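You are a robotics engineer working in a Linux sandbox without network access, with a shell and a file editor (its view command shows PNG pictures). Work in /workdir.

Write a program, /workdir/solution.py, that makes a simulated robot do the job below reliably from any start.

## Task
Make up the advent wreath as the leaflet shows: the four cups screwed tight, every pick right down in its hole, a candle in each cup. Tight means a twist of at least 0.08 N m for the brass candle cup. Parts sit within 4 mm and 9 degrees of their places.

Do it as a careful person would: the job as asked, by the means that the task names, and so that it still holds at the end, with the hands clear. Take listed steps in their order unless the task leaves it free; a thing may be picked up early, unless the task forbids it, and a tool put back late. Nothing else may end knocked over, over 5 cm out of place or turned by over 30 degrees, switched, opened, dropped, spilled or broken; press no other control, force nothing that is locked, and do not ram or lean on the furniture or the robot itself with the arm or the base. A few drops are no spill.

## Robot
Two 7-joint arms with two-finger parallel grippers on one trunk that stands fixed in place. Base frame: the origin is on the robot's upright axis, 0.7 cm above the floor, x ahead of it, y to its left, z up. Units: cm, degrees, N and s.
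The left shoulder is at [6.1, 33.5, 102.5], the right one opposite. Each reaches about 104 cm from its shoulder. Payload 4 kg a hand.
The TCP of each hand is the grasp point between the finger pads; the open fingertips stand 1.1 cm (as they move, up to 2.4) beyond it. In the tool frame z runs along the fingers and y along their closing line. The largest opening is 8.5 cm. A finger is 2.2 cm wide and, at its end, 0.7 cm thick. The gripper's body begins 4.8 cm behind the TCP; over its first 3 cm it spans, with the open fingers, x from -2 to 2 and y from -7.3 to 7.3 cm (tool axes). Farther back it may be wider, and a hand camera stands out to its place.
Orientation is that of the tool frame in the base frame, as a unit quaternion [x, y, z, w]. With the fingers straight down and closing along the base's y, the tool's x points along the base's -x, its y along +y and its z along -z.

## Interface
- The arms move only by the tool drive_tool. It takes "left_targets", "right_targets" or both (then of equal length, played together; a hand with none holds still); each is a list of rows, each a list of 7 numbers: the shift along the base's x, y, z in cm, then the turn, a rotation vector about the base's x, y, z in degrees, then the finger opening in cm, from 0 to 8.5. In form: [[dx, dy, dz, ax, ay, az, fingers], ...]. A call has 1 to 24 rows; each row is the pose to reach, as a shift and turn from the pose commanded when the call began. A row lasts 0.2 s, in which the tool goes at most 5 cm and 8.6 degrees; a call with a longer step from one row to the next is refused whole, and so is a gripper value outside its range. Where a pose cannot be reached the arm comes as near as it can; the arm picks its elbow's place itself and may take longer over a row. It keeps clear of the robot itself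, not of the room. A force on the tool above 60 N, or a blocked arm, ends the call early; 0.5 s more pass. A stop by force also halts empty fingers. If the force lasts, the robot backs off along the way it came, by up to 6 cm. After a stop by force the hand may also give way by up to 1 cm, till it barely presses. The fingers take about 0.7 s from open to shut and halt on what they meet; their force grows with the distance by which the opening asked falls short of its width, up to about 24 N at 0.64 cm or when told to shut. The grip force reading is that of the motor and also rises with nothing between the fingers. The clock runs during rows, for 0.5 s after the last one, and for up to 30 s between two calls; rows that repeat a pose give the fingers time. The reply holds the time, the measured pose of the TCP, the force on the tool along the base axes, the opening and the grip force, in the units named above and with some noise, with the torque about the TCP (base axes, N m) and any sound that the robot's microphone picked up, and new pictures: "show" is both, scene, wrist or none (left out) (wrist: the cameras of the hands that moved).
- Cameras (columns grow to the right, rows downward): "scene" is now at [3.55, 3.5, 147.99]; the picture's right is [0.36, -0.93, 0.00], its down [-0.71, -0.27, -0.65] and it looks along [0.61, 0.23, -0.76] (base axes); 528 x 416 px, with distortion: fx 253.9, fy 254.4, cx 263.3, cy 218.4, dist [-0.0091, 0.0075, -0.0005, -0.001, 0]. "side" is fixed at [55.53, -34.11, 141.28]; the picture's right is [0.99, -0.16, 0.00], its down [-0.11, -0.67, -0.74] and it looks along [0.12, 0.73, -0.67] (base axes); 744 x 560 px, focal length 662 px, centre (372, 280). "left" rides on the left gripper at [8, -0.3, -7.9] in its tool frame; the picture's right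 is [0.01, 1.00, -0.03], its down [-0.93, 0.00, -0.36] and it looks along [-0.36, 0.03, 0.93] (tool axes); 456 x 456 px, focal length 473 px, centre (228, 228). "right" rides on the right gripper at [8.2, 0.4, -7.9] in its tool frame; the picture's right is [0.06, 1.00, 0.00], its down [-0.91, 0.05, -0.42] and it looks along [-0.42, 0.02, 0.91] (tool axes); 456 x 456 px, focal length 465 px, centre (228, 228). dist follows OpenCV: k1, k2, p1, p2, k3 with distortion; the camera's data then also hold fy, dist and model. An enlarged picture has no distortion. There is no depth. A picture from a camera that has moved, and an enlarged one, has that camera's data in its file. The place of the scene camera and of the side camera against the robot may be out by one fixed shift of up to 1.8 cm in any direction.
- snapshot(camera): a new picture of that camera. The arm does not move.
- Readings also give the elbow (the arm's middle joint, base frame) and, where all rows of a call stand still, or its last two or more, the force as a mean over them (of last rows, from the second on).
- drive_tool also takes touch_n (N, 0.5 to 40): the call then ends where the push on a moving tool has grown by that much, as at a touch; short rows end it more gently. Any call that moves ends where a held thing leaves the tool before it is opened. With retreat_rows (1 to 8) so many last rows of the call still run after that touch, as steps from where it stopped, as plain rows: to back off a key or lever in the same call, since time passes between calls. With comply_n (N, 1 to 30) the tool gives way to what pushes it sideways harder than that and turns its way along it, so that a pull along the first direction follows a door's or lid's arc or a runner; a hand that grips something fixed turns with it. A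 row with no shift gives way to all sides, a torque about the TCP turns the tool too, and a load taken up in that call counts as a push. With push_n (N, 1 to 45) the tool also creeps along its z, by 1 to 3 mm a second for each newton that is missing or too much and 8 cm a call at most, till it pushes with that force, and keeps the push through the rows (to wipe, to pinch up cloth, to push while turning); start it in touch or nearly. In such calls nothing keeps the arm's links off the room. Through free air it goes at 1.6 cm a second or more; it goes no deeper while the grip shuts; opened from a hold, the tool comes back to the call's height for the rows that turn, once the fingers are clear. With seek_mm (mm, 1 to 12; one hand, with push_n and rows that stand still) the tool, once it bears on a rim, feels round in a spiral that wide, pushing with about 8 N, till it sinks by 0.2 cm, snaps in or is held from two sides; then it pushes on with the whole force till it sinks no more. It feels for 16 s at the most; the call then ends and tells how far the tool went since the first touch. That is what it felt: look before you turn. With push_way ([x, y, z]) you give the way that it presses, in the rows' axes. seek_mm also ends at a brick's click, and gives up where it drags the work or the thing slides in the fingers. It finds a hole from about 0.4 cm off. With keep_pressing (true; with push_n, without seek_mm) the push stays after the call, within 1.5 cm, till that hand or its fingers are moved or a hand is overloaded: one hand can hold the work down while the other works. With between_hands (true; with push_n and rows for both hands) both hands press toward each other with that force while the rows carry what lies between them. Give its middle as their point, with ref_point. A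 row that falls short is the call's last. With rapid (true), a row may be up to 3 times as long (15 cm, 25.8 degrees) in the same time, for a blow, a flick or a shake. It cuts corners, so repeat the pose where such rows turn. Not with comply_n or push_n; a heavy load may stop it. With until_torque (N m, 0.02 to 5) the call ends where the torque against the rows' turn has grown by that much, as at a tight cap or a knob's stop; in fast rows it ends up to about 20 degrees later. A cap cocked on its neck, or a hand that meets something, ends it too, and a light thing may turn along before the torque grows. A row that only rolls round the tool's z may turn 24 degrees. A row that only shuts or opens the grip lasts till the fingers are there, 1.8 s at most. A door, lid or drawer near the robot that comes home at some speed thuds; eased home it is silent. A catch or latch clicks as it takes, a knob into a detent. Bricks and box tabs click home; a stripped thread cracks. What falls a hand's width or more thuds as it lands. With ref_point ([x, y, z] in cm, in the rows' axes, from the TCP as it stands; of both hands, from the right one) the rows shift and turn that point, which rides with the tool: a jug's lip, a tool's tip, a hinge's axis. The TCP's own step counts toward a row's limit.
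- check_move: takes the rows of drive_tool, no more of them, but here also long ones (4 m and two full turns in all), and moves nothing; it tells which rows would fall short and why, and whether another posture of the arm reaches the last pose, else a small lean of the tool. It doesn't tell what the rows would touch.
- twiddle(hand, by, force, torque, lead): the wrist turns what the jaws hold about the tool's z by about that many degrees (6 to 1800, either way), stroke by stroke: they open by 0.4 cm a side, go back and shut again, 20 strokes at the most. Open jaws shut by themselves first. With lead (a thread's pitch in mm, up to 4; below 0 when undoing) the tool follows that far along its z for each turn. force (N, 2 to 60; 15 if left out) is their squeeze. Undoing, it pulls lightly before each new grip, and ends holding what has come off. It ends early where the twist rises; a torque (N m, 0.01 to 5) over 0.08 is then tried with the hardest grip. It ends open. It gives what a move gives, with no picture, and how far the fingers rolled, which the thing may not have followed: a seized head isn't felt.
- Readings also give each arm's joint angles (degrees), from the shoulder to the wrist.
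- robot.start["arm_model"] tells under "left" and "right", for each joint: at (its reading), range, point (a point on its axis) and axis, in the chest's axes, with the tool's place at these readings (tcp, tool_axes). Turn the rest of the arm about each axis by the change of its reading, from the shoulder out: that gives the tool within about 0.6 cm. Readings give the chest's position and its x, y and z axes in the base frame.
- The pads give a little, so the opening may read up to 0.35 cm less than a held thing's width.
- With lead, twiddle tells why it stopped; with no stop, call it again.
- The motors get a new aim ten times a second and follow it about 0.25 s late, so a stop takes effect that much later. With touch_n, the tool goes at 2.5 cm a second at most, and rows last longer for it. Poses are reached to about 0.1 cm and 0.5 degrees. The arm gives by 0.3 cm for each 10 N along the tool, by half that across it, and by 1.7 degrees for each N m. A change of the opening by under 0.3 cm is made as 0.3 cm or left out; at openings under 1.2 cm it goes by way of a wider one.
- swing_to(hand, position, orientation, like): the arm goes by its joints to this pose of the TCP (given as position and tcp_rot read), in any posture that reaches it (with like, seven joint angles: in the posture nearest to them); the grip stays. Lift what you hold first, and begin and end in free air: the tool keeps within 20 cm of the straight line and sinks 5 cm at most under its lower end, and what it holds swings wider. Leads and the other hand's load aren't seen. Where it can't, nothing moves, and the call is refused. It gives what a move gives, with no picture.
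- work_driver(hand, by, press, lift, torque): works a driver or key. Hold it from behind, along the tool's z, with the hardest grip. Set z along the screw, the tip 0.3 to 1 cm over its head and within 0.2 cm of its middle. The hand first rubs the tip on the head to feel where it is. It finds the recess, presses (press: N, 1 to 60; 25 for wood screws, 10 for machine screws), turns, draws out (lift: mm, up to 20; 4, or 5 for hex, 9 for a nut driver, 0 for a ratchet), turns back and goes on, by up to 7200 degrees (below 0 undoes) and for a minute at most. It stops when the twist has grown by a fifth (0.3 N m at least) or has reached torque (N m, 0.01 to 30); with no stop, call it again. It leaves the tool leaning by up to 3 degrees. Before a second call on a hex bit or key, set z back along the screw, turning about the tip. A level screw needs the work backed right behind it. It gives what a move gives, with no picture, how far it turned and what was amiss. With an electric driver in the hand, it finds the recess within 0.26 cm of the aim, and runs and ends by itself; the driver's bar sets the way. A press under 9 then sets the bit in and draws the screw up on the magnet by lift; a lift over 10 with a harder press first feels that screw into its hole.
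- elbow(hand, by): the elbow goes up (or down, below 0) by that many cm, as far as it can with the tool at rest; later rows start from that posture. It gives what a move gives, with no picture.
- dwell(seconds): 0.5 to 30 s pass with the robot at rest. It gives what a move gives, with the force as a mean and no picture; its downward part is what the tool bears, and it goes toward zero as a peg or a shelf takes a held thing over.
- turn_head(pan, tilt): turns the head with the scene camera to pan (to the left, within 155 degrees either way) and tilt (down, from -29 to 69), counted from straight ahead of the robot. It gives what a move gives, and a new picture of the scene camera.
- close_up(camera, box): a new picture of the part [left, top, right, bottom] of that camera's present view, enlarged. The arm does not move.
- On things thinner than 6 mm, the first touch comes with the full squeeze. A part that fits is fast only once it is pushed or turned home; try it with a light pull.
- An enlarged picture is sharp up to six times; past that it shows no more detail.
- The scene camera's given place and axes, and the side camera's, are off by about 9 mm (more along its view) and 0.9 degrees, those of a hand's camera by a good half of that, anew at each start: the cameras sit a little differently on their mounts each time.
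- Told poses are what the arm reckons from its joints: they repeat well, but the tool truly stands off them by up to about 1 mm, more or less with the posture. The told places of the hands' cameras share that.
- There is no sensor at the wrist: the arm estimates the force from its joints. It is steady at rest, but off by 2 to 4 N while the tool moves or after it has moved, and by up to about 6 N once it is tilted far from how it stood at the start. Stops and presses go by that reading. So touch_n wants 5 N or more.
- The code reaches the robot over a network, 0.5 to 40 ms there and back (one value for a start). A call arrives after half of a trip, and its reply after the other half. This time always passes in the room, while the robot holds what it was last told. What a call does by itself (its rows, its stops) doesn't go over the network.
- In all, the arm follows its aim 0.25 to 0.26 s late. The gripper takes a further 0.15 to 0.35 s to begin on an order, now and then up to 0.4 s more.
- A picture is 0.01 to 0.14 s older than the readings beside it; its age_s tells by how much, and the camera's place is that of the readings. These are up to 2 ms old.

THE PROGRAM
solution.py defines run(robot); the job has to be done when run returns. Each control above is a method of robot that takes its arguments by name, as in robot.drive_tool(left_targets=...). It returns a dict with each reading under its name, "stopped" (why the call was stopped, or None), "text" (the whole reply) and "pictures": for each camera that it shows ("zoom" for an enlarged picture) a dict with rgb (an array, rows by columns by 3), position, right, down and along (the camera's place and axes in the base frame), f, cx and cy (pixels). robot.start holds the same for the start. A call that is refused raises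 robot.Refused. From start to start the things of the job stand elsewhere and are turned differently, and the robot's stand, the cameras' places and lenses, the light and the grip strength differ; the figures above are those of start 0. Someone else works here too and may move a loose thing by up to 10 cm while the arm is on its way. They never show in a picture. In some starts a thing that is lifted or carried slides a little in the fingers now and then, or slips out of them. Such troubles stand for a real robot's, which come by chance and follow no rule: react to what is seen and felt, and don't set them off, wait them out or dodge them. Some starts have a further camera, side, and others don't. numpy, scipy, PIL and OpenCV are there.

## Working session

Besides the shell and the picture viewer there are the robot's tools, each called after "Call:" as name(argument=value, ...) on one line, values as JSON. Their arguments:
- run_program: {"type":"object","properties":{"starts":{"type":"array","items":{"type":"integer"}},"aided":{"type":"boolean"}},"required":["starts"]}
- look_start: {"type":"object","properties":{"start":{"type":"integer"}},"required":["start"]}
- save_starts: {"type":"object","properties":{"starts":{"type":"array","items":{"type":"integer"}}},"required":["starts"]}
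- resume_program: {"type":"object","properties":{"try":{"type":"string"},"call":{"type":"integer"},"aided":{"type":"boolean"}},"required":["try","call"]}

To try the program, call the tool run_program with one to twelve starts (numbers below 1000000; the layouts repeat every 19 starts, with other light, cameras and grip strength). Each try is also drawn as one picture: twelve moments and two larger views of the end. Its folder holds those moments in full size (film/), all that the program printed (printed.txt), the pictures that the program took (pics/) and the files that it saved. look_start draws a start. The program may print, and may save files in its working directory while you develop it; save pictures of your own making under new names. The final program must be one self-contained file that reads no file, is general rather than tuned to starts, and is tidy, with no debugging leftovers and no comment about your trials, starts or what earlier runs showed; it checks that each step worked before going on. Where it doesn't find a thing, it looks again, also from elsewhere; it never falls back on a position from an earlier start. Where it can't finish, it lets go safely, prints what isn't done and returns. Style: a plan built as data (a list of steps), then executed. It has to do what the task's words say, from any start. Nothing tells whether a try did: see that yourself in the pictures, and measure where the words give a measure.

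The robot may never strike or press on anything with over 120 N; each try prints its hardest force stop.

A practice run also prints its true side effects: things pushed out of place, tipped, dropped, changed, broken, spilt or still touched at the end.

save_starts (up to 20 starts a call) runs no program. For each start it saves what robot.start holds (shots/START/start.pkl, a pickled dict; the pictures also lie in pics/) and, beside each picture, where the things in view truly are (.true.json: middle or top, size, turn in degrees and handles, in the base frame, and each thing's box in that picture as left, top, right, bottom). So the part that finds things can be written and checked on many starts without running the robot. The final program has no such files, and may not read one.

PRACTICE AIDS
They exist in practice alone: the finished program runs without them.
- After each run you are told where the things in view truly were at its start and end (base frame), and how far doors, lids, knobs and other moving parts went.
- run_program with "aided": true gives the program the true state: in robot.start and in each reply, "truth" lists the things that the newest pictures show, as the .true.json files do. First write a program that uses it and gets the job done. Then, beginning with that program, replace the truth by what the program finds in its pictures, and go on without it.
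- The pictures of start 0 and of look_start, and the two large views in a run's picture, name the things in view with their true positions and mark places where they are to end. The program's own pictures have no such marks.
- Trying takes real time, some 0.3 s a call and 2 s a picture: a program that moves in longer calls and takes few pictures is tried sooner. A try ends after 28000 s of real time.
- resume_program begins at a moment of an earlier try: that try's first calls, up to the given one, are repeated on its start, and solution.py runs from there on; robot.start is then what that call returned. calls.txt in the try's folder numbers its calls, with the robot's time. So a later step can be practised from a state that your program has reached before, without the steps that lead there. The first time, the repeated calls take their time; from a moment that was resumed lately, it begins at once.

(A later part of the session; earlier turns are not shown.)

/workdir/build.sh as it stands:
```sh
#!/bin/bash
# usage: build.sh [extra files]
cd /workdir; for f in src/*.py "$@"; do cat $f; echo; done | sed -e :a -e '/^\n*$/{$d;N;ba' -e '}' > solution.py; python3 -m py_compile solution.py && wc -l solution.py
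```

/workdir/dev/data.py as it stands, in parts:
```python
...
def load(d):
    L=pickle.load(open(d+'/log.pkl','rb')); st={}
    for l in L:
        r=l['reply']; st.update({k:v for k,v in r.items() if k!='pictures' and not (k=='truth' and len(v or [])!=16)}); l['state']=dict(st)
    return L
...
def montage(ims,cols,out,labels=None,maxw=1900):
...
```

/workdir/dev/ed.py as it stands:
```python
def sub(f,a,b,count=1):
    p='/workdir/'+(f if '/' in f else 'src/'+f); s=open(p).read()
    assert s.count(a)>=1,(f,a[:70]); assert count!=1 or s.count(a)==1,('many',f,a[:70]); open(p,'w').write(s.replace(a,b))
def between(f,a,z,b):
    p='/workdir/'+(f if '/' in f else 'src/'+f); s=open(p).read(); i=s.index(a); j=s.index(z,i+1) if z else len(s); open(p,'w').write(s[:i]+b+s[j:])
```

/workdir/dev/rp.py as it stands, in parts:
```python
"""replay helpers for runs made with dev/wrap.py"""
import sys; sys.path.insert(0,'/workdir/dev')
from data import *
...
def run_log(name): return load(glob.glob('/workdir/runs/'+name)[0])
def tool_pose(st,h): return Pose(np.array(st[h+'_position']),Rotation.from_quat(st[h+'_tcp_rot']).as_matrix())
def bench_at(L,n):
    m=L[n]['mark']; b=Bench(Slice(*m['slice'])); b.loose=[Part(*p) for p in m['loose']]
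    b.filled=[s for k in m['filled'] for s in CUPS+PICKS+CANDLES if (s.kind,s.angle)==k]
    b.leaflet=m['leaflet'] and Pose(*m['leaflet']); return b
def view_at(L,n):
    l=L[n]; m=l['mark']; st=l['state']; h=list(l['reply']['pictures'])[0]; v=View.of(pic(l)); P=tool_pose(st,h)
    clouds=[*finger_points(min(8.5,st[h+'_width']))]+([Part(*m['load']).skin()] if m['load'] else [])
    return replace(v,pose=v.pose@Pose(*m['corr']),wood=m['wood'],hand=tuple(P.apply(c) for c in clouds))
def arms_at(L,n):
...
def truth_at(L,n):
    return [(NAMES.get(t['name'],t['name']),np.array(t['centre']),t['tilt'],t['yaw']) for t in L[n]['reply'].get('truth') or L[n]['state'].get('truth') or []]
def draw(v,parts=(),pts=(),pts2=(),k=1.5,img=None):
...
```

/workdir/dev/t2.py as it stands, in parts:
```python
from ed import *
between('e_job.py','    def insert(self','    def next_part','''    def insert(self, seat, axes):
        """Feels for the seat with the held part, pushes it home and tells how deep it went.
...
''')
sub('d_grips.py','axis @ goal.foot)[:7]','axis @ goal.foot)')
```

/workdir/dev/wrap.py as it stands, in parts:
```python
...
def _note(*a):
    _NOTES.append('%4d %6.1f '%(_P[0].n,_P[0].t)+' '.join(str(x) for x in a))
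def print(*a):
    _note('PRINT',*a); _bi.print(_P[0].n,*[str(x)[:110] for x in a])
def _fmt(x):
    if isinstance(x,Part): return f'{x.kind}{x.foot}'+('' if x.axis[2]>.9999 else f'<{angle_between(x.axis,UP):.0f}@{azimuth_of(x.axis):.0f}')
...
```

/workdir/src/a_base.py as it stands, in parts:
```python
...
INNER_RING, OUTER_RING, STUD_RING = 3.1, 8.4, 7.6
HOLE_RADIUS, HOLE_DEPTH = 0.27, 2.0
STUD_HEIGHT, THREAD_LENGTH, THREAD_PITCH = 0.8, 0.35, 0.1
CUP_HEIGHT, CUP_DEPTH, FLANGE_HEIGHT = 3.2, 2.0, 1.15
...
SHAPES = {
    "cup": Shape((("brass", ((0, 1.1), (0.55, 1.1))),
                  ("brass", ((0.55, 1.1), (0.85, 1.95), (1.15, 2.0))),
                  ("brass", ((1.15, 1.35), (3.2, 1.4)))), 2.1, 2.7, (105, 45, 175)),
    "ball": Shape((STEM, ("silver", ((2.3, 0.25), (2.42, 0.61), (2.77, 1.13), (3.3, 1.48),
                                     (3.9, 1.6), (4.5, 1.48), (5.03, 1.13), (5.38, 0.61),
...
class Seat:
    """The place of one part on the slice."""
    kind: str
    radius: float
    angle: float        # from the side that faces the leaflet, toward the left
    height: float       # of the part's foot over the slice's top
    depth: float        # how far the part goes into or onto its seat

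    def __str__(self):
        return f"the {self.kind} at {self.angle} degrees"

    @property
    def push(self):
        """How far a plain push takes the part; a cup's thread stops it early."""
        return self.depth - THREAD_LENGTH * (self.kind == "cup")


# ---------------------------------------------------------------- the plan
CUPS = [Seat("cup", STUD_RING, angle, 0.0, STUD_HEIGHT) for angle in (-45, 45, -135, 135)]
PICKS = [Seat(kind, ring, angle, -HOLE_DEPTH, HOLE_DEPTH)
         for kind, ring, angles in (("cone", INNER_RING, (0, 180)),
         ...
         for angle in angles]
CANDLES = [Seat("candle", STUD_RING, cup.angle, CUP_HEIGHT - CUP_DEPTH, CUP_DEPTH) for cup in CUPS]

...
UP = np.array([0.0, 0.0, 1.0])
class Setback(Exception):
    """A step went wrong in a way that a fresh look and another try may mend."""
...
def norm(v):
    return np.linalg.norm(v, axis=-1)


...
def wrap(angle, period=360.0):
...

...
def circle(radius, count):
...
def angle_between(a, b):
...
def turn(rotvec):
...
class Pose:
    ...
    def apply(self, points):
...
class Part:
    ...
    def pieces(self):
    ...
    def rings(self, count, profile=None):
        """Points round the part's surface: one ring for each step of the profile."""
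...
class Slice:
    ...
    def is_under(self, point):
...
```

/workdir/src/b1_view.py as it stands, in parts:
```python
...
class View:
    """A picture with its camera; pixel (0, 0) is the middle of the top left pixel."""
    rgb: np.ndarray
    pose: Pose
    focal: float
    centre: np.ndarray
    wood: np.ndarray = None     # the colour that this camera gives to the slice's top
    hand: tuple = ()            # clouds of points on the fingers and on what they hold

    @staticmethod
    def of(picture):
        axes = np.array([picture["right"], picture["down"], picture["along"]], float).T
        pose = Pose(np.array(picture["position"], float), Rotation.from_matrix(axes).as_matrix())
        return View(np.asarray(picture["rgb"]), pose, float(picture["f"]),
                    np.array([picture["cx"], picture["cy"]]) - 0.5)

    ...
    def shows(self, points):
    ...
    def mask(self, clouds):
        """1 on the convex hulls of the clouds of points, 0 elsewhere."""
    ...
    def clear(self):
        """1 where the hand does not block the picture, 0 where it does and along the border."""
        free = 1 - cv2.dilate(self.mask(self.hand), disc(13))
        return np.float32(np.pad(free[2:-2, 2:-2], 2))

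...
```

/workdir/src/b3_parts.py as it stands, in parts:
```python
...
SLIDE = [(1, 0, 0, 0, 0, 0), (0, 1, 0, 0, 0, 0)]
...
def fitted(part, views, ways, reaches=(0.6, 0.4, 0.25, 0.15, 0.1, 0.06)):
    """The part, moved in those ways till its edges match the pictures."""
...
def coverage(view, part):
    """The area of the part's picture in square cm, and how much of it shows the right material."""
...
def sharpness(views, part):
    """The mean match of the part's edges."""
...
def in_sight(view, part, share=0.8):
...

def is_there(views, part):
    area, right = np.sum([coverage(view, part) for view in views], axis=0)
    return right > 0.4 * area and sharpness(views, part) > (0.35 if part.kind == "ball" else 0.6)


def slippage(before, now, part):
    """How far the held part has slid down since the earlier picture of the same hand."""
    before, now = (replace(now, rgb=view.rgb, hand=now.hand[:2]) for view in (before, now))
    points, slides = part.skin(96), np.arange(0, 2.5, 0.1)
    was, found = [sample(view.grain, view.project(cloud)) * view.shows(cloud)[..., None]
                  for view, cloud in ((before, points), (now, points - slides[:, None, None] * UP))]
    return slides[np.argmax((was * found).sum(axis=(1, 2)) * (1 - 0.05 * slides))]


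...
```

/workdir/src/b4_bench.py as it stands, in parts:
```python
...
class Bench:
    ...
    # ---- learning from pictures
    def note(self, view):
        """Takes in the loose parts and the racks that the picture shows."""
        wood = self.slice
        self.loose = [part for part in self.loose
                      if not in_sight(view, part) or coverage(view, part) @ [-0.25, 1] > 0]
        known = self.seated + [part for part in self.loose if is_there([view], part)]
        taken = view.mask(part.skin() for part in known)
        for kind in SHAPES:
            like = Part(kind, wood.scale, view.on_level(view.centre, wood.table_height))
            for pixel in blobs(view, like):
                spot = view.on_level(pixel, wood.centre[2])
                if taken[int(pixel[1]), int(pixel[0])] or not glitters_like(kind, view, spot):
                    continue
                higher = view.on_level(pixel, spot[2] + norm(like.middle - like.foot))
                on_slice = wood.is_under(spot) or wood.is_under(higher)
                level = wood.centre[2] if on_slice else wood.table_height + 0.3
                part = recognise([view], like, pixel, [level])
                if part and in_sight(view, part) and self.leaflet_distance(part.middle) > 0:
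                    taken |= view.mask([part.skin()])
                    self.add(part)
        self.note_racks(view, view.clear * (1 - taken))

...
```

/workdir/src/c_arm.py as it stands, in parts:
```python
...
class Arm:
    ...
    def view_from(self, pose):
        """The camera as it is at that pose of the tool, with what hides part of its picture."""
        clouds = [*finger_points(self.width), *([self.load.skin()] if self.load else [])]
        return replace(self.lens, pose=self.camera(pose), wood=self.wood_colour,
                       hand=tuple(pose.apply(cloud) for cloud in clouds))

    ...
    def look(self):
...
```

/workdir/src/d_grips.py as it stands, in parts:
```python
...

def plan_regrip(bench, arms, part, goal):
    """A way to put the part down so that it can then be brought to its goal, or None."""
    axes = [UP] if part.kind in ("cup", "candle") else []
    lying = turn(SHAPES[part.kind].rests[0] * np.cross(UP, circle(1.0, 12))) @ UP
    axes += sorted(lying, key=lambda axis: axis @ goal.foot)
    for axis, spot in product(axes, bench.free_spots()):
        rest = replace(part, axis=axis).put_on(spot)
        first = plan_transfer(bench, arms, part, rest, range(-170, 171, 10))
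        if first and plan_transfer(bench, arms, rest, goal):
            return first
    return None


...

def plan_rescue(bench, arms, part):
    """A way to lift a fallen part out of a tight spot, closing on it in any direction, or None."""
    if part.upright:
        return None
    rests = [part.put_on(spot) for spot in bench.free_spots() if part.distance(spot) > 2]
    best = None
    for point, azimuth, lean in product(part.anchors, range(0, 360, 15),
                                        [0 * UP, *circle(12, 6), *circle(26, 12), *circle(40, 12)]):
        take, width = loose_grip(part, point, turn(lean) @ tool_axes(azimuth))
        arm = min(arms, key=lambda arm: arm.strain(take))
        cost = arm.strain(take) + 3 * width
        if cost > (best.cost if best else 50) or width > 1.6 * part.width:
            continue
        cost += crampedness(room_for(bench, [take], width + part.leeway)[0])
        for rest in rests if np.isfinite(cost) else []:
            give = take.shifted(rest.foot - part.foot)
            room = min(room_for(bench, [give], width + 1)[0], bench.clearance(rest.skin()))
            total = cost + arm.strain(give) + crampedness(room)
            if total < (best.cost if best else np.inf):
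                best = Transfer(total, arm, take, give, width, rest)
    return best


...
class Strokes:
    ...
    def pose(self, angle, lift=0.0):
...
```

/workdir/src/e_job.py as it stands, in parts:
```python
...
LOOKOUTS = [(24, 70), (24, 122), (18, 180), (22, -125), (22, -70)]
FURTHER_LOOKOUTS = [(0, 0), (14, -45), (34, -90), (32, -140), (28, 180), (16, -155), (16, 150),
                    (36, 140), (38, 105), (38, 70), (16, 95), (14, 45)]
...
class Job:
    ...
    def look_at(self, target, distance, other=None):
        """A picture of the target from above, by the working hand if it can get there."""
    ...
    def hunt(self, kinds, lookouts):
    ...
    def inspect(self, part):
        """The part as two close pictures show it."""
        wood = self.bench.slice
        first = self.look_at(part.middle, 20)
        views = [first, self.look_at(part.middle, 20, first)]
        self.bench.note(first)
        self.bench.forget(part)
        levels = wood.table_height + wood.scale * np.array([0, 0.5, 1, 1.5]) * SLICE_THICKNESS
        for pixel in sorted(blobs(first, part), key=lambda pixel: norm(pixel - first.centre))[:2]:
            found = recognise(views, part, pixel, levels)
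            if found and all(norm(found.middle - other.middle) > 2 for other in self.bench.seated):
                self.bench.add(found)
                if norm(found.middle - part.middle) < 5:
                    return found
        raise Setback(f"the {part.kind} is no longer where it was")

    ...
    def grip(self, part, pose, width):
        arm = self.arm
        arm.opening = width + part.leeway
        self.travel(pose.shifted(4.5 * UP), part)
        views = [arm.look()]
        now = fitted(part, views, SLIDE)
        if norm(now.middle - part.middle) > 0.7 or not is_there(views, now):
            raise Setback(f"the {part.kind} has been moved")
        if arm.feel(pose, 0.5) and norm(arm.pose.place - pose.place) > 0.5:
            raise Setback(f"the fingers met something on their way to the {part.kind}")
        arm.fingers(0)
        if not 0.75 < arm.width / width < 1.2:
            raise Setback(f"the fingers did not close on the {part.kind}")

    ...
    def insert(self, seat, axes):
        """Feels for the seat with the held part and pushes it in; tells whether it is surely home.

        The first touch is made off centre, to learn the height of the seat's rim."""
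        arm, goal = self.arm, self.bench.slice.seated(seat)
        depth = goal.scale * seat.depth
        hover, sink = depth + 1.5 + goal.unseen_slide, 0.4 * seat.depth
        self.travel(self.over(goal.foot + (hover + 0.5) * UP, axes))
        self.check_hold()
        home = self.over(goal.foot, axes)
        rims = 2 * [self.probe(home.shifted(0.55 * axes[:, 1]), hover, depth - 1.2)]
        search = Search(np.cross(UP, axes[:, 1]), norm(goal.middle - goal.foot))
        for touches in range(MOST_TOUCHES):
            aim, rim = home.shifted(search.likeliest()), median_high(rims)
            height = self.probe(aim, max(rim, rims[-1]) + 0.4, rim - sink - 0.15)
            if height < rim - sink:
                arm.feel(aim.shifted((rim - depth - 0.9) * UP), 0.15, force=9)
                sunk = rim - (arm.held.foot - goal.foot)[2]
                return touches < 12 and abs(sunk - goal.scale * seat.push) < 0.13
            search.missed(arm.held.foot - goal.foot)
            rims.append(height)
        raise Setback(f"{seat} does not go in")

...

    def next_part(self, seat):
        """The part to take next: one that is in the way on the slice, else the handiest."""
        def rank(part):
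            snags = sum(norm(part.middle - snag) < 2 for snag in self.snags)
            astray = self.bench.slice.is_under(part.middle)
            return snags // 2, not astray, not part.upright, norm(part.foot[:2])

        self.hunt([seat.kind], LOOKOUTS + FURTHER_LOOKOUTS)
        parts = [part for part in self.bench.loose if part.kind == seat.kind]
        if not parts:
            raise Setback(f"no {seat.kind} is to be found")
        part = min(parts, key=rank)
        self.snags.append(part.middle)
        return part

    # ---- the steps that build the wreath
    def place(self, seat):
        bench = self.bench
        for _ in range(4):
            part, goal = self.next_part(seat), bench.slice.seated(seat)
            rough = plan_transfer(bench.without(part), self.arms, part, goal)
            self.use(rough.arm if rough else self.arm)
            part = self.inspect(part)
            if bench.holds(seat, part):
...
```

```bash
cd /workdir/dev; cat > /tmp/p3.py <<'EOF'
import sys; sys.path.insert(0,'/workdir/dev')
from ed import *
between('b3_parts.py','def is_there(views, part):','def slippage(','''def is_there(views, part):
    """Whether the pictures show the part; a ball mirrors its surroundings, so less will do."""
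    share, edges = (0.3, 0.25) if part.kind == "ball" else (0.4, 0.6)
    area, right = np.sum([coverage(view, part) for view in views], axis=0)
    return right > share * area and sharpness(views, part) > edges


''')
sub('b1_view.py','    hand: tuple = ()            # clouds of points on the fingers and on what they hold','    blockers: tuple = ()        # clouds of points on the two fingers and on what else is in front')
sub('b1_view.py','"""1 where the hand does not block the picture, 0 where it does and along the border."""','"""0 where the picture is blocked and along its border, 1 elsewhere."""')
sub('b1_view.py','self.mask(self.hand)','self.mask(self.blockers)')
sub('b3_parts.py','''    before, now = (replace(now, rgb=view.rgb, hand=now.hand[:2]) for view in (before, now))''','''    before, now = (replace(now, rgb=view.rgb, blockers=now.blockers[:2]) for view in (before, now))''')
sub('c_arm.py','hand=tuple(pose.apply(cloud) for cloud in clouds))','blockers=tuple(pose.apply(cloud) for cloud in clouds))')
sub('dev/rp.py','hand=tuple(','blockers=tuple(')
sub('b4_bench.py','''    def note(self, view):''','''    def past_slice(self, view, part):
        """The view, with the slice as a blocker if the camera looks across it at the part."""
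        wood = self.slice
        across = (view.pose.place - part.middle)[:2] @ (wood.centre - part.middle)[:2] > 0
        if wood.is_under(part.middle) or not across:
            return view
        return replace(view, blockers=(*view.blockers, wood.centre + circle(wood.radius, 48)))

    def note(self, view):''')
sub('e_job.py','''        views = [arm.look()]
        now = fitted(part, views, SLIDE)
        if norm(now.middle - part.middle) > 0.7 or not is_there(views, now):
            raise Setback(f"the {part.kind} has been moved")
''','''        view = self.bench.past_slice(arm.look(), part)
        if in_sight(view, part, 0.25):
            now = fitted(part, [view], SLIDE)
            if norm(now.middle - part.middle) > 0.7 or not is_there([view], now):
                raise Setback(f"the {part.kind} has been moved")
''')
sub('e_job.py','''        """The part as two close pictures show it."""
        wood = self.bench.slice
        first = self.look_at(part.middle, 20)
        views = [first, self.look_at(part.middle, 20, first)]
''','''        """The part as two close pictures show it; each new try looks from another distance."""
        wood, distance = self.bench.slice, 20 + 4 * (self.snags_at(part) % 3)
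        self.snags.append(part.middle)
        first = self.look_at(part.middle, distance)
        views = [first, self.bench.past_slice(self.look_at(part.middle, distance, first), part)]
''')
between('e_job.py','    def next_part(self, seat):','    # ---- the steps that build the wreath','''    def snags_at(self, part):
        return sum(norm(part.middle - snag) < 2 for snag in self.snags)

    def next_part(self, seat):
        """The part to take next: one that is in the way on the slice, else the handiest."""
        def rank(part):
            astray = self.bench.slice.is_under(part.middle)
            return self.snags_at(part) // 2, not astray, not part.upright, norm(part.foot[:2])

        self.hunt([seat.kind], LOOKOUTS + FURTHER_LOOKOUTS)
        parts = [part for part in self.bench.loose if part.kind == seat.kind]
        if not parts:
            raise Setback(f"no {seat.kind} is to be found")
        return min(parts, key=rank)

''')
sub('d_grips.py','''    lying = turn(SHAPES[part.kind].rests[0] * np.cross(UP, circle(1.0, 12))) @ UP
''','''    lean = next(rest for rest in SHAPES[part.kind].rests
                if angle_between(part.axis, UP) - rest < 112)
    lying = turn(lean * np.cross(UP, circle(1.0, 12))) @ UP
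''')
sub('a_base.py','''    depth: float        # how far the part goes into or onto its seat
''','''    depth: float        # how far the part goes into or onto its seat
    catch: float        # how far it must sink to count as having found its seat
''')
sub('a_base.py','''CUPS = [Seat("cup", STUD_RING, angle, 0.0, STUD_HEIGHT) for angle in (-45, 45, -135, 135)]
PICKS = [Seat(kind, ring, angle, -HOLE_DEPTH, HOLE_DEPTH)''','''CUPS = [Seat("cup", STUD_RING, angle, 0.0, STUD_HEIGHT, 0.32) for angle in (-45, 45, -135, 135)]
PICKS = [Seat(kind, ring, angle, -HOLE_DEPTH, HOLE_DEPTH, 0.5)''')
sub('a_base.py','''CANDLES = [Seat("candle", STUD_RING, cup.angle, CUP_HEIGHT - CUP_DEPTH, CUP_DEPTH) for cup in CUPS]''','''CANDLES = [Seat("candle", STUD_RING, cup.angle, CUP_HEIGHT - CUP_DEPTH, CUP_DEPTH, 0.8)
           for cup in CUPS]''')
sub('e_job.py','hover, sink = depth + 1.5 + goal.unseen_slide, 0.4 * seat.depth','hover = depth + 1.5 + goal.unseen_slide')
sub('e_job.py','rim - sink - 0.15)','rim - seat.catch - 0.15)')
sub('e_job.py','if height < rim - sink:','if height < rim - seat.catch:')
EOF
python3 /tmp/p3.py; cd ..; ./build.sh; python3 dev/lint.py; cd dev; cat > /tmp/t4.py <<'EOF'
import sys; sys.path.insert(0,'/workdir/dev')
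from rp import *
import collections
S=collections.defaultdict(list)
for d in sorted(glob.glob('/workdir/runs/02[12]*'))[::2]:
    L=load(d)
    for n,l in enumerate(L[:1100]):
        if l['name']=='snapshot' and 'grip' in l['stack']:
            b=bench_at(L,n); P=tool_pose(l['state'],l['mark']['arm']); p=min(b.loose+b.seated,key=lambda p:norm(p.middle-P.place+5.5*UP)); v=b.past_slice(view_at(L,n),p)
            S[p.kind,p.upright].append(v.shows(p.rings(8,p.pieces[-1][1])).mean())
for k,x in S.items(): print(k,len(x),np.percentile(x,[0,5,50]))
EOF
python3 /tmp/t4.py
```

```text
1813 solution.py
undefined set()
unused ['run']
long []
('cup', np.True_) 76 [1. 1. 1.]
('cone', np.True_) 17 [1. 1. 1.]
('ball', np.True_) 17 [1. 1. 1.]
('boxwood', np.True_) 24 [1. 1. 1.]
('candle', np.True_) 24 [1. 1. 1.]
('cup', np.False_) 18 [0.06 0.06 0.12]
('cone', np.False_) 7 [0.82 0.85 1.  ]
('ball', np.False_) 2 [1. 1. 1.]
```

```bash
cd /workdir && python3 - <<'EOF'
s=open('dev/wrap.py').read()
s=s.replace("_note('PRINT',*a); _bi.print(_P[0].n,*[str(x)[:110] for x in a])","_note('PRINT',*a)\n    if a[0]!='Not done:' or sum('Not done' in x for x in _NOTES)<2: _bi.print(_P[0].n,*[str(x).replace('place: the ','')[:90] for x in a])")
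open('dev/wrap.py','w').write(s)
EOF
./build.sh dev/wrap.py dev/drops.py
```

```text
1904 solution.py
```

Call:
run_program(starts=[75,76,77,81,84,85], aided=true)

```text
start 75: the program ran to its end; ended at 1159 s after 581 calls; force stops 0; side effects: none; picture: runs/023_start75/film.png
truly, at the start (base frame, cm): large birch slice middle [72.4, 18.4, 76.1], turned -81.0 degrees; tall red candle middle [50.2, 44.3, 79.1], turned -179.0 degrees; tall red candle middle [56.7, 46.2, 79.1], turned 9.0 degrees; tall red candle middle [63.1, 48.1, 79.1], turned 93.0 degrees; tall red candle middle [69.5, 49.9, 79.1], turned -127.0 degrees; silver ball pick middle [58.7, 34.9, 76.5], turned 128.0 degrees; boxwood pick middle [60.1, -0.1, 76.5], turned 27.0 degrees; frosted cone pick middle [65.2, 36.4, 76.8], turned 42.0 degrees; boxwood pick middle [67.5, 0.8, 76.5], turned -170.0 degrees; silver ball pick middle [71.8, 37.9, 76.5], turned -147.0 degrees; boxwood pick middle [74.9, 1.7, 76.5], turned -158.0 degrees; frosted cone pick middle [78.3, 39.4, 76.8], turned -153.0 degrees; boxwood pick middle [82.3, 2.5, 76.5], turned -88.0 degrees; brass candle cup middle [51.0, 30.0, 74.8], turned -101.0 degrees; brass candle cup middle [55.1, 19.8, 74.8], turned -50.0 degrees; brass candle cup middle [57.7, 12.7, 74.8], turned -93.0 degrees
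truly, at the end (base frame, cm): large birch slice middle [72.5, 18.6, 76.1], turned -82.0 degrees; tall red candle middle [50.2, 44.3, 79.1], turned -179.0 degrees; tall red candle middle [56.7, 46.2, 79.1], turned 9.0 degrees; tall red candle middle [63.1, 48.1, 79.1], turned 93.0 degrees; tall red candle middle [69.5, 49.9, 79.1], turned -127.0 degrees; silver ball pick middle [58.7, 34.9, 76.5], turned 128.0 degrees; boxwood pick middle [60.1, -0.1, 76.5], turned 27.0 degrees; frosted cone pick middle [75.4, 19.1, 79.1], turned 42.0 degrees; boxwood pick middle [67.5, 0.8, 76.5], turned -170.0 degrees; silver ball pick middle [71.8, 37.9, 76.5], turned -147.0 degrees; boxwood pick middle [74.9, 1.7, 76.5], turned -158.0 degrees; frosted cone pick middle [81.3, 36.6, 75.1], turned 145.0 degrees; boxwood pick middle [82.3, 2.5, 76.5], turned -88.0 degrees; brass candle cup middle [68.1, 12.8, 79.6], turned 29.0 degrees; brass candle cup middle [66.6, 23.0, 79.6], turned 172.0 degrees; brass candle cup middle [76.8, 24.5, 79.6], turned 72.0 degrees
54 cup slipped out of the fingers
76 cup has slid in the fingers
203 cup slipped out of the fingers
471 cone slipped out of the fingers
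486 fingers did not close on the cone
503 cone slipped out of the fingers
514 place: there is no way to grip the cone
523 place: there is no way to grip the cone
532 place: there is no way to grip the cone
541 place: there is no way to grip the cone
550 place: there is no way to grip the cone
559 place: there is no way to grip the cone
568 place: there is no way to grip the cone
569 Not done: place the cone at 180 degrees
real 894 cpu 104

start 76: the program ran to its end; ended at 1490 s after 798 calls; force stops 0; side effects: none; picture: runs/023_start76/film.png
truly, at the start (base frame, cm): large birch slice middle [66.1, 21.5, 75.9], turned -65.0 degrees; tall red candle middle [46.3, 43.0, 78.9], turned -130.0 degrees; tall red candle middle [52.4, 45.2, 78.9], turned 21.0 degrees; tall red candle middle [58.5, 47.5, 78.9], turned -51.0 degrees; tall red candle middle [64.6, 49.8, 78.9], turned -179.0 degrees; silver ball pick middle [54.2, 34.5, 76.4], turned -155.0 degrees; boxwood pick middle [56.9, 1.9, 76.4], turned -156.0 degrees; frosted cone pick middle [60.0, 37.4, 76.6], turned -109.0 degrees; boxwood pick middle [64.0, 2.9, 76.4], turned 159.0 degrees; silver ball pick middle [65.9, 40.2, 76.4], turned 174.0 degrees; boxwood pick middle [71.2, 3.9, 76.4], turned 157.0 degrees; frosted cone pick middle [71.7, 43.1, 76.6], turned -80.0 degrees; boxwood pick middle [78.4, 4.9, 76.4], turned 170.0 degrees; brass candle cup middle [45.8, 33.1, 74.7], turned -163.0 degrees; brass candle cup middle [49.6, 26.5, 74.7], turned 176.0 degrees; brass candle cup middle [52.5, 17.3, 74.7], turned -94.0 degrees
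truly, at the end (base frame, cm): large birch slice middle [65.9, 21.3, 75.9], turned -68.0 degrees; tall red candle middle [72.3, 18.5, 84.1], turned -157.0 degrees; tall red candle middle [68.7, 27.8, 84.1], turned 2.0 degrees; tall red candle middle [63.1, 14.9, 84.1], turned -80.0 degrees; tall red candle middle [59.4, 24.1, 84.1], turned 76.0 degrees; silver ball pick middle [66.9, 18.6, 78.6], turned 133.0 degrees; boxwood pick middle [73.1, 24.2, 78.6], turned -102.0 degrees; frosted cone pick middle [63.2, 20.3, 78.9], turned 116.0 degrees; boxwood pick middle [63.0, 28.5, 78.6], turned 114.0 degrees; silver ball pick middle [64.8, 24.0, 78.6], turned 101.0 degrees; boxwood pick middle [68.7, 14.1, 78.6], turned 148.0 degrees; frosted cone pick middle [68.5, 22.4, 78.9], turned -135.0 degrees; boxwood pick middle [58.6, 18.4, 78.6], turned 171.0 degrees; brass candle cup middle [59.4, 24.1, 79.4], turned -40.0 degrees; brass candle cup middle [63.1, 14.8, 79.4], turned -60.0 degrees; brass candle cup middle [68.7, 27.8, 79.4], turned 67.0 degrees
119 cup slipped out of the fingers
271 cup slipped out of the fingers
289 cup has slid in the fingers
305 cup has been moved
393 cone slipped out of the fingers
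717 candle slipped out of the fingers
728 place: there is no way to grip the candle
781 The wreath is made up.
real 1106 cpu 109

start 77: the program ran to its end; ended at 1434 s after 731 calls; force stops 0; side effects: none; picture: runs/023_start77/film.png
truly, at the start (base frame, cm): large birch slice middle [69.7, 11.6, 76.3], turned -85.0 degrees; tall red candle middle [54.2, 38.9, 79.5], turned -104.0 degrees; tall red candle middle [61.2, 38.3, 79.5], turned 57.0 degrees; tall red candle middle [68.2, 37.6, 79.5], turned 166.0 degrees; tall red candle middle [75.2, 37.0, 79.5], turned -149.0 degrees; silver ball pick middle [59.9, 29.4, 76.7], turned -64.0 degrees; boxwood pick middle [56.3, -13.8, 76.7], turned -93.0 degrees; frosted cone pick middle [66.7, 27.7, 77.0], turned 49.0 degrees; boxwood pick middle [64.1, -13.1, 76.7], turned -132.0 degrees; silver ball pick middle [73.5, 25.9, 76.7], turned -75.0 degrees; boxwood pick middle [71.9, -12.4, 76.7], turned 36.0 degrees; frosted cone pick middle [80.3, 24.1, 77.0], turned -95.0 degrees; boxwood pick middle [79.7, -11.7, 76.7], turned -174.0 degrees; brass candle cup middle [53.7, 24.1, 75.0], turned -82.0 degrees; brass candle cup middle [53.4, 15.2, 75.0], turned -81.0 degrees; brass candle cup middle [56.5, 5.1, 75.0], turned -100.0 degrees
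truly, at the end (base frame, cm): large birch slice middle [69.8, 11.7, 76.3], turned -86.0 degrees; tall red candle middle [54.2, 38.9, 79.5], turned -104.0 degrees; tall red candle middle [61.2, 38.3, 79.5], turned 57.0 degrees; tall red candle middle [68.2, 37.6, 79.5], turned 166.0 degrees; tall red candle middle [75.2, 37.0, 79.5], turned -149.0 degrees; silver ball pick middle [60.0, 29.7, 76.7], turned -65.0 degrees; boxwood pick middle [56.3, -13.8, 76.7], turned -93.0 degrees; frosted cone pick middle [72.9, 11.9, 79.5], turned 41.0 degrees; boxwood pick middle [64.1, -13.1, 76.7], turned -132.0 degrees; silver ball pick middle [73.5, 26.0, 76.7], turned -75.0 degrees; boxwood pick middle [71.9, -12.4, 76.7], turned 36.0 degrees; frosted cone pick middle [82.9, 13.4, 74.9], turned -131.0 degrees; boxwood pick middle [79.7, -11.7, 76.7], turned -174.0 degrees; brass candle cup middle [64.8, 5.9, 80.0], turned 95.0 degrees; brass candle cup middle [64.0, 16.7, 80.0], turned -44.0 degrees; brass candle cup middle [74.8, 17.4, 80.0], turned 87.0 degrees
54 cup has slid in the fingers
211 cup slipped out of the fingers
230 cup slipped out of the fingers
248 cup has slid in the fingers
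620 cone slipped out of the fingers
631 cone is no longer where it was
644 fingers did not close on the cone
656 cone is no longer where it was
665 place: there is no way to grip the cone
675 cone is no longer where it was
684 place: there is no way to grip the cone
694 cone is no longer where it was
706 fingers met something on their way to the cone
717 cone is no longer where it was
719 Not done: place the cone at 180 degrees
real 1090 cpu 130

start 81: the program ran to its end; ended at 1745 s after 896 calls; force stops 0; side effects: none; picture: runs/023_start81/film.png
truly, at the start (base frame, cm): large birch slice middle [69.1, -6.7, 76.5], turned -95.0 degrees; tall red candle middle [57.0, 17.5, 79.7], turned 83.0 degrees; tall red candle middle [63.4, 20.2, 79.7], turned -34.0 degrees; tall red candle middle [69.7, 22.9, 79.7], turned -122.0 degrees; tall red candle middle [76.1, 25.6, 79.7], turned -105.0 degrees; silver ball pick middle [58.7, 11.2, 77.0], turned -61.0 degrees; boxwood pick middle [57.2, -28.4, 77.0], turned 75.0 degrees; frosted cone pick middle [65.5, 12.5, 77.3], turned -47.0 degrees; boxwood pick middle [64.7, -26.7, 77.0], turned 20.0 degrees; silver ball pick middle [74.5, 9.5, 76.4], turned -139.0 degrees; boxwood pick middle [72.2, -25.0, 77.0], turned 53.0 degrees; frosted cone pick middle [79.0, 15.2, 77.3], turned -50.0 degrees; boxwood pick middle [79.7, -23.3, 77.0], turned 121.0 degrees; brass candle cup middle [51.5, 3.7, 75.3], turned -81.0 degrees; brass candle cup middle [54.8, -6.3, 75.3], turned -94.0 degrees; brass candle cup middle [52.7, -16.4, 75.3], turned 158.0 degrees
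truly, at the end (base frame, cm): large birch slice middle [69.1, -6.8, 76.5], turned -95.0 degrees; tall red candle middle [57.0, 17.5, 79.7], turned 83.0 degrees; tall red candle middle [63.4, 20.2, 79.7], turned -34.0 degrees; tall red candle middle [69.7, 22.9, 79.7], turned -122.0 degrees; tall red candle middle [76.1, 25.6, 79.7], turned -105.0 degrees; silver ball pick middle [68.9, -9.8, 79.4], turned -114.0 degrees; boxwood pick middle [51.5, -15.9, 76.1], turned -132.0 degrees; frosted cone pick middle [72.2, -7.0, 79.7], turned -74.0 degrees; boxwood pick middle [77.4, -7.4, 79.4], turned 76.0 degrees; silver ball pick middle [69.4, -3.7, 79.4], turned -85.0 degrees; boxwood pick middle [69.8, 1.5, 79.4], turned 98.0 degrees; frosted cone pick middle [66.1, -6.5, 79.7], turned -67.0 degrees; boxwood pick middle [68.5, -15.0, 79.4], turned -159.0 degrees; brass candle cup middle [74.0, -12.4, 80.2], turned -136.0 degrees; brass candle cup middle [74.8, -1.9, 80.2], turned -136.0 degrees; brass candle cup middle [64.3, -1.1, 80.2], turned 146.0 degrees
55 cup slipped out of the fingers
303 cup has slid in the fingers
325 cup slipped out of the fingers
598 ball is no longer where it was
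642 boxwood slipped out of the fingers
689 boxwood at 0 degrees may not be right down
757 boxwood has been moved
771 boxwood has been moved
785 boxwood has been moved
799 boxwood has been moved
813 boxwood has been moved
827 boxwood has been moved
841 boxwood has been moved
855 boxwood has been moved
869 boxwood has been moved
883 boxwood has been moved
887 Not done: place the boxwood at 180 degrees
real 1276 cpu 136

start 84: the program ran to its end; ended at 1721 s after 886 calls; force stops 0; side effects: none; picture: runs/023_start84/film.png
truly, at the start (base frame, cm): large birch slice middle [65.8, 0.8, 76.9], turned -40.0 degrees; tall red candle middle [31.8, 4.2, 80.2], turned -96.0 degrees; tall red candle middle [36.0, 10.1, 80.2], turned 169.0 degrees; tall red candle middle [40.1, 16.0, 80.2], turned 155.0 degrees; tall red candle middle [44.3, 21.8, 80.2], turned -10.0 degrees; silver ball pick middle [42.4, 1.2, 77.4], turned 178.0 degrees; boxwood pick middle [70.3, -23.9, 77.4], turned 141.0 degrees; frosted cone pick middle [46.3, 7.3, 77.7], turned -150.0 degrees; boxwood pick middle [75.4, -17.7, 77.4], turned 71.0 degrees; silver ball pick middle [50.2, 13.3, 77.4], turned -169.0 degrees; boxwood pick middle [80.4, -11.4, 77.4], turned 163.0 degrees; frosted cone pick middle [54.1, 19.4, 77.7], turned 177.0 degrees; boxwood pick middle [85.5, -5.2, 77.4], turned -65.0 degrees; brass candle cup middle [42.3, -5.3, 75.6], turned 45.0 degrees; brass candle cup middle [50.3, -10.9, 75.6], turned -124.0 degrees; brass candle cup middle [57.9, -14.6, 75.6], turned 155.0 degrees
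truly, at the end (base frame, cm): large birch slice middle [65.9, 1.0, 76.9], turned -43.0 degrees; tall red candle middle [73.6, 1.3, 86.0], turned -122.0 degrees; tall red candle middle [65.6, 8.9, 86.0], turned 179.0 degrees; tall red candle middle [66.1, -6.7, 86.0], turned 146.0 degrees; tall red candle middle [58.0, 0.8, 86.0], turned -29.0 degrees; silver ball pick middle [68.2, -1.2, 79.9], turned 178.0 degrees; boxwood pick middle [71.7, 7.3, 79.9], turned 146.0 degrees; frosted cone pick middle [68.0, 3.4, 80.2], turned -137.0 degrees; boxwood pick middle [59.6, 6.9, 79.9], turned 44.0 degrees; silver ball pick middle [63.5, 3.2, 79.9], turned 141.0 degrees; boxwood pick middle [72.2, -4.9, 79.9], turned 145.0 degrees; frosted cone pick middle [63.7, -1.3, 80.2], turned 170.0 degrees; boxwood pick middle [60.0, -5.3, 79.9], turned -62.0 degrees; brass candle cup middle [73.7, 1.3, 80.8], turned -116.0 degrees; brass candle cup middle [65.6, 8.8, 80.8], turned 64.0 degrees; brass candle cup middle [66.1, -6.8, 80.8], turned -43.0 degrees
56 cup slipped out of the fingers
294 cup has been moved
313 cup slipped out of the fingers
477 ball slipped out of the fingers
496 ball has slid in the fingers
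544 boxwood has slid in the fingers
613 boxwood at 0 degrees may not be right down
691 boxwood has slid in the fingers
713 boxwood slipped out of the fingers
869 The wreath is made up.
real 1270 cpu 117

start 85: the program ran to its end; ended at 2623 s after 1316 calls; force stops 0; side effects: none; picture: runs/023_start85/film.png
truly, at the start (base frame, cm): large birch slice middle [72.8, 24.0, 77.8], turned -87.0 degrees; tall red candle middle [53.7, 45.0, 81.1], turned 89.0 degrees; tall red candle middle [60.1, 48.4, 81.1], turned -100.0 degrees; tall red candle middle [66.5, 51.7, 81.1], turned 79.0 degrees; tall red candle middle [72.9, 55.1, 81.1], turned 31.0 degrees; silver ball pick middle [56.7, 36.5, 78.3], turned -130.0 degrees; boxwood pick middle [63.8, 3.0, 78.3], turned -147.0 degrees; frosted cone pick middle [63.2, 39.7, 78.6], turned 8.0 degrees; boxwood pick middle [71.6, 5.0, 78.3], turned -145.0 degrees; silver ball pick middle [69.7, 42.9, 78.3], turned 64.0 degrees; boxwood pick middle [79.4, 7.1, 78.3], turned -88.0 degrees; frosted cone pick middle [76.2, 46.1, 78.6], turned 139.0 degrees; boxwood pick middle [87.2, 9.1, 78.3], turned 110.0 degrees; brass candle cup middle [53.1, 31.1, 76.5], turned -54.0 degrees; brass candle cup middle [53.1, 23.3, 76.5], turned 57.0 degrees; brass candle cup middle [57.2, 16.6, 76.5], turned 60.0 degrees
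truly, at the end (base frame, cm): large birch slice middle [72.8, 23.8, 77.8], turned -88.0 degrees; tall red candle middle [53.7, 45.0, 81.1], turned 89.0 degrees; tall red candle middle [60.1, 48.4, 81.1], turned -100.0 degrees; tall red candle middle [66.5, 51.7, 81.1], turned 79.0 degrees; tall red candle middle [72.9, 55.1, 81.1], turned 31.0 degrees; silver ball pick middle [72.9, 20.6, 80.8], turned -138.0 degrees; boxwood pick middle [81.4, 24.2, 80.8], turned -156.0 degrees; frosted cone pick middle [75.9, 23.9, 81.1], turned -11.0 degrees; boxwood pick middle [72.4, 32.5, 80.8], turned -72.0 degrees; silver ball pick middle [72.7, 27.0, 80.8], turned -17.0 degrees; boxwood pick middle [56.9, 25.1, 77.4], turned 179.0 degrees; frosted cone pick middle [69.6, 23.7, 81.1], turned 111.0 degrees; boxwood pick middle [73.1, 15.1, 80.8], turned 74.0 degrees; brass candle cup middle [67.5, 18.1, 81.7], turned -36.0 degrees; brass candle cup middle [67.0, 29.1, 81.7], turned 98.0 degrees; brass candle cup middle [78.1, 29.6, 81.7], turned 99.0 degrees
56 cup slipped out of the fingers
279 cup slipped out of the fingers
297 cup has slid in the fingers
550 ball has slid in the fingers
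572 ball slipped out of the fingers
666 boxwood slipped out of the fingers
759 boxwood does not stay as it is put down
826 boxwood does not stay as it is put down
893 boxwood does not stay as it is put down
911 boxwood has slid in the fingers
981 boxwood does not stay as it is put down
1048 boxwood does not stay as it is put down
1081 boxwood has slid in the fingers
1147 boxwood has slid in the fingers
1217 boxwood does not stay as it is put down
1284 boxwood does not stay as it is put down
1287 Not done: place the boxwood at 180 degrees
real 1987 cpu 356
```

```bash
cd /workdir/dev; cat > tf.py <<'EOF'
"""tf.py RUN kind a b : inspect results and plans beside the truth"""
from rp import *
import re
run,kind,a,b=sys.argv[1],sys.argv[2],int(sys.argv[3]),int(sys.argv[4]); L=run_log(run); print('==',run)
for s in open(glob.glob('/workdir/runs/'+run)[0]+'/notes.txt'):
    w=s.split()
    if not w or not w[0].isdigit() or not a<=int(w[0])<=b: continue
    n=int(w[0]); res=re.sub(r' calls.*','',s.split('->')[-1].strip()) if '->' in s else 'FAILED'
    if w[2]=='inspect': print(n,'insp',res,'| true',[t[1:] for t in truth_at(L,n) if t[0]==kind and t[2]>8])
    elif w[2] in('plan_regrip','plan_rescue'): print(n,'  ',w[2],res[:90])
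    elif w[2]=='take': print(n,'   take',s[s.index('T('):].split(' calls')[0].strip()[:110])
    elif w[2] in('PRINT','SLIDE','DROP'): print(n,'  ',*w[2:])
EOF
python3 tf.py 023_start75 cone 470 515; python3 tf.py 023_start77 cone 620 666; python3 tf.py 023_start81 boxwood 745 772;  python3 tf.py 023_start85 boxwood 666 759
```

```text
== 023_start75
470    take T(0.7 left [77.92 39.4  78.97]l10@9c9 [69.19 18.46 81.12]l10@-27c-27)) -> None left w 1.00
471    DROP cone [74.54 31.83 83.94]
471    PRINT place: the cone slipped out of the fingers
482 insp cone[81.18 38.38 76.56]<120@-125  | true [(array([79.9, 36.2, 75.1]), 119, 133.0)]
482    plan_regrip None 
482    plan_rescue T(38.1 left [79.01 35.83 76.52]l26@-0c-76 [62.6   6.6  76.55]l26@-0c-76) 
486    take T(38.1 left [79.01 35.83 76.52]l26@-0c-76 [62.6   6.6  76.55]l26@-0c-76)) FAILED
486    PRINT place: the fingers did not close on the cone
497 insp cone[80.62 39.07 76.59]<121@-104  | true [(array([80.2, 36.6, 75.1]), 119, 155.0)]
497    plan_regrip None 
497    plan_rescue T(40.3 left [79.35 36.05 76.48]l26@-0c-76 [62.55  6.55 76.59]l26@-0c-76) 
503    SLIDE cone 0.86
503    take T(40.3 left [79.35 36.05 76.48]l26@-0c-76 [62.55  6.55 76.59]l26@-0c-76)) FAILED
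503    PRINT place: the cone slipped out of the fingers
514 insp cone[82.14 38.87 76.7 ]<122@-114  | true [(array([81.3, 36.6, 75.1]), 119, 145.0)]
514    plan_regrip None 
514    plan_rescue None 
514    PRINT place: there is no way to grip the cone
== 023_start77
620    DROP cone [73.16 21.02 89.15]
620    PRINT place: the cone slipped out of the fingers
631 insp FAILED | true [(array([83.1, 14.2, 74.9]), 90, -132.0)]
631    PRINT place: the cone is no longer where it was
640 insp cone[85.3  12.26 75.09]<89@136  | true [(array([83.1, 14.2, 74.9]), 90, -132.0)]
640    plan_regrip None 
640    plan_rescue T(49.0 left [82.21 14.79 76.9 ]l26@-30c18 [57.51 21.85 76.87]l26@-30c18) 
644    take T(49.0 left [82.21 14.79 76.9 ]l26@-30c18 [57.51 21.85 76.87]l26@-30c18)) FAILED
644    PRINT place: the fingers did not close on the cone
656 insp FAILED | true [(array([82.9, 13.7, 74.9]), 90, -126.0)]
656    PRINT place: the cone is no longer where it was
665 insp cone[85.35 12.03 74.96]<91@143  | true [(array([82.9, 13.7, 74.9]), 90, -126.0)]
665    plan_regrip None 
665    plan_rescue None 
665    PRINT place: there is no way to grip the cone
== 023_start81
755 insp boxwood[ 49.54 -15.29  77.84]<130@-17  | true [(array([ 51.5, -15.9,  76.1]), 127, -132.0)]
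755    plan_regrip T(21.5 right [ 53.02 -16.38  76.41]l40@163c-17 [54.54 -2.73 77.1 ]l35@150c150) 
757    take T(21.5 right [ 53.02 -16.38  76.41]l40@163c-17 [54.54 -2.73 77.1 ]l35@150c150)) FAILED
757    PRINT place: the boxwood has been moved
769 insp boxwood[ 49.55 -15.23  77.92]<130@-18  | true [(array([ 51.5, -15.9,  76.1]), 127, -132.0)]
769    plan_regrip T(22.6 right [ 53.02 -16.34  76.48]l40@162c-18 [54.51 -2.75 77.1 ]l35@150c150) 
771    take T(22.6 right [ 53.02 -16.34  76.48]l40@162c-18 [54.51 -2.75 77.1 ]l35@150c150)) FAILED
771    PRINT place: the boxwood has been moved
== 023_start85
666    DROP boxwood [67. 12.62 87.55]
666    PRINT place: the boxwood slipped out of the fingers
677 insp boxwood[87.09  9.15 75.72]  | true [(array([67.8,  8.5, 77.4]), 127, 179.0)]
683    SLIDE boxwood 0.65
684    take T(6.0 left [86.53  9.3  80.66]l30@-15c-15 [72.77 15.6  82.91]l30@-51c-51)) -> None left w 1.01
703 insp boxwood[66.91  6.5  79.32]<131@66  | true [(array([67.8,  8.5, 77.4]), 127, 179.0)]
703    plan_regrip None 
703    plan_rescue T(19.7 left [67.96  9.21 77.89]l0@-90c-90 [63.52 11.45 77.9 ]l0@-90c-90) 
710    take T(19.7 left [67.96  9.21 77.89]l0@-90c-90 [63.52 11.45 77.9 ]l0@-90c-90)) -> None left w 1.02
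718 insp boxwood[62.39  8.78 79.22]<131@66  | true [(array([63.3, 10.8, 77.4]), 127, 178.0)]
718    plan_regrip None 
718    plan_rescue T(16.4 left [63.66 11.26 77.83]l0@15c15 [57.22 25.73 77.94]l0@15c15) 
725    take T(16.4 left [63.66 11.26 77.83]l0@15c15 [57.22 25.73 77.94]l0@15c15)) -> None left w 0.99
733 insp boxwood[55.91 23.2  79.28]<131@65  | true [(array([56.9, 25.2, 77.4]), 127, 178.0)]
733    plan_regrip None 
733    plan_rescue T(16.2 left [57.22 25.67 77.89]l0@15c15 [57.63 20.22 77.94]l0@15c15) 
740    take T(16.2 left [57.22 25.67 77.89]l0@15c15 [57.63 20.22 77.94]l0@15c15)) -> None left w 0.99
748 insp boxwood[56.33 17.62 79.26]<130@65  | true [(array([57.3, 19.7, 77.4]), 127, 178.0)]
748    plan_regrip None 
748    plan_rescue T(16.3 left [57.68 20.13 77.94]l0@15c15 [57.23 25.73 77.94]l0@15c15) 
755    take T(16.3 left [57.68 20.13 77.94]l0@15c15 [57.23 25.73 77.94]l0@15c15)) -> None left w 0.99
759    PRINT place: the boxwood does not stay as it is put down
```

```bash
cd /workdir/dev; cat > /tmp/t5.py <<'EOF'
import sys; sys.path.insert(0,'/workdir/dev')
from rp import *
ims=[];labs=[]
for r,ns in (('023_start75',(480,484,512)),('023_start77',(629,631,642,656)),('023_start81',(757,))):
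    L=run_log(r)
    for n in ns:
        b=bench_at(L,min(n+1,len(L)-1)); v=view_at(L,n); ims.append(draw(v,[p for p in b.loose if not p.upright],k=.85)); labs.append(f'{r[-2:]} {n}')
for r,n in (('023_start75',486),('023_start77',644)):
    L=run_log(r); print(L[n-1]['state']['left_width'],L[n]['state']['left_width'],L[n]['state']['left_position'])
montage(ims,4,'/workdir/v/f23.png',labs)
EOF
python3 /tmp/t5.py
```

```text
5.04 3.13 [79.05, 35.82, 76.67]
5.48 3.4 [82.35, 14.91, 76.94]
```

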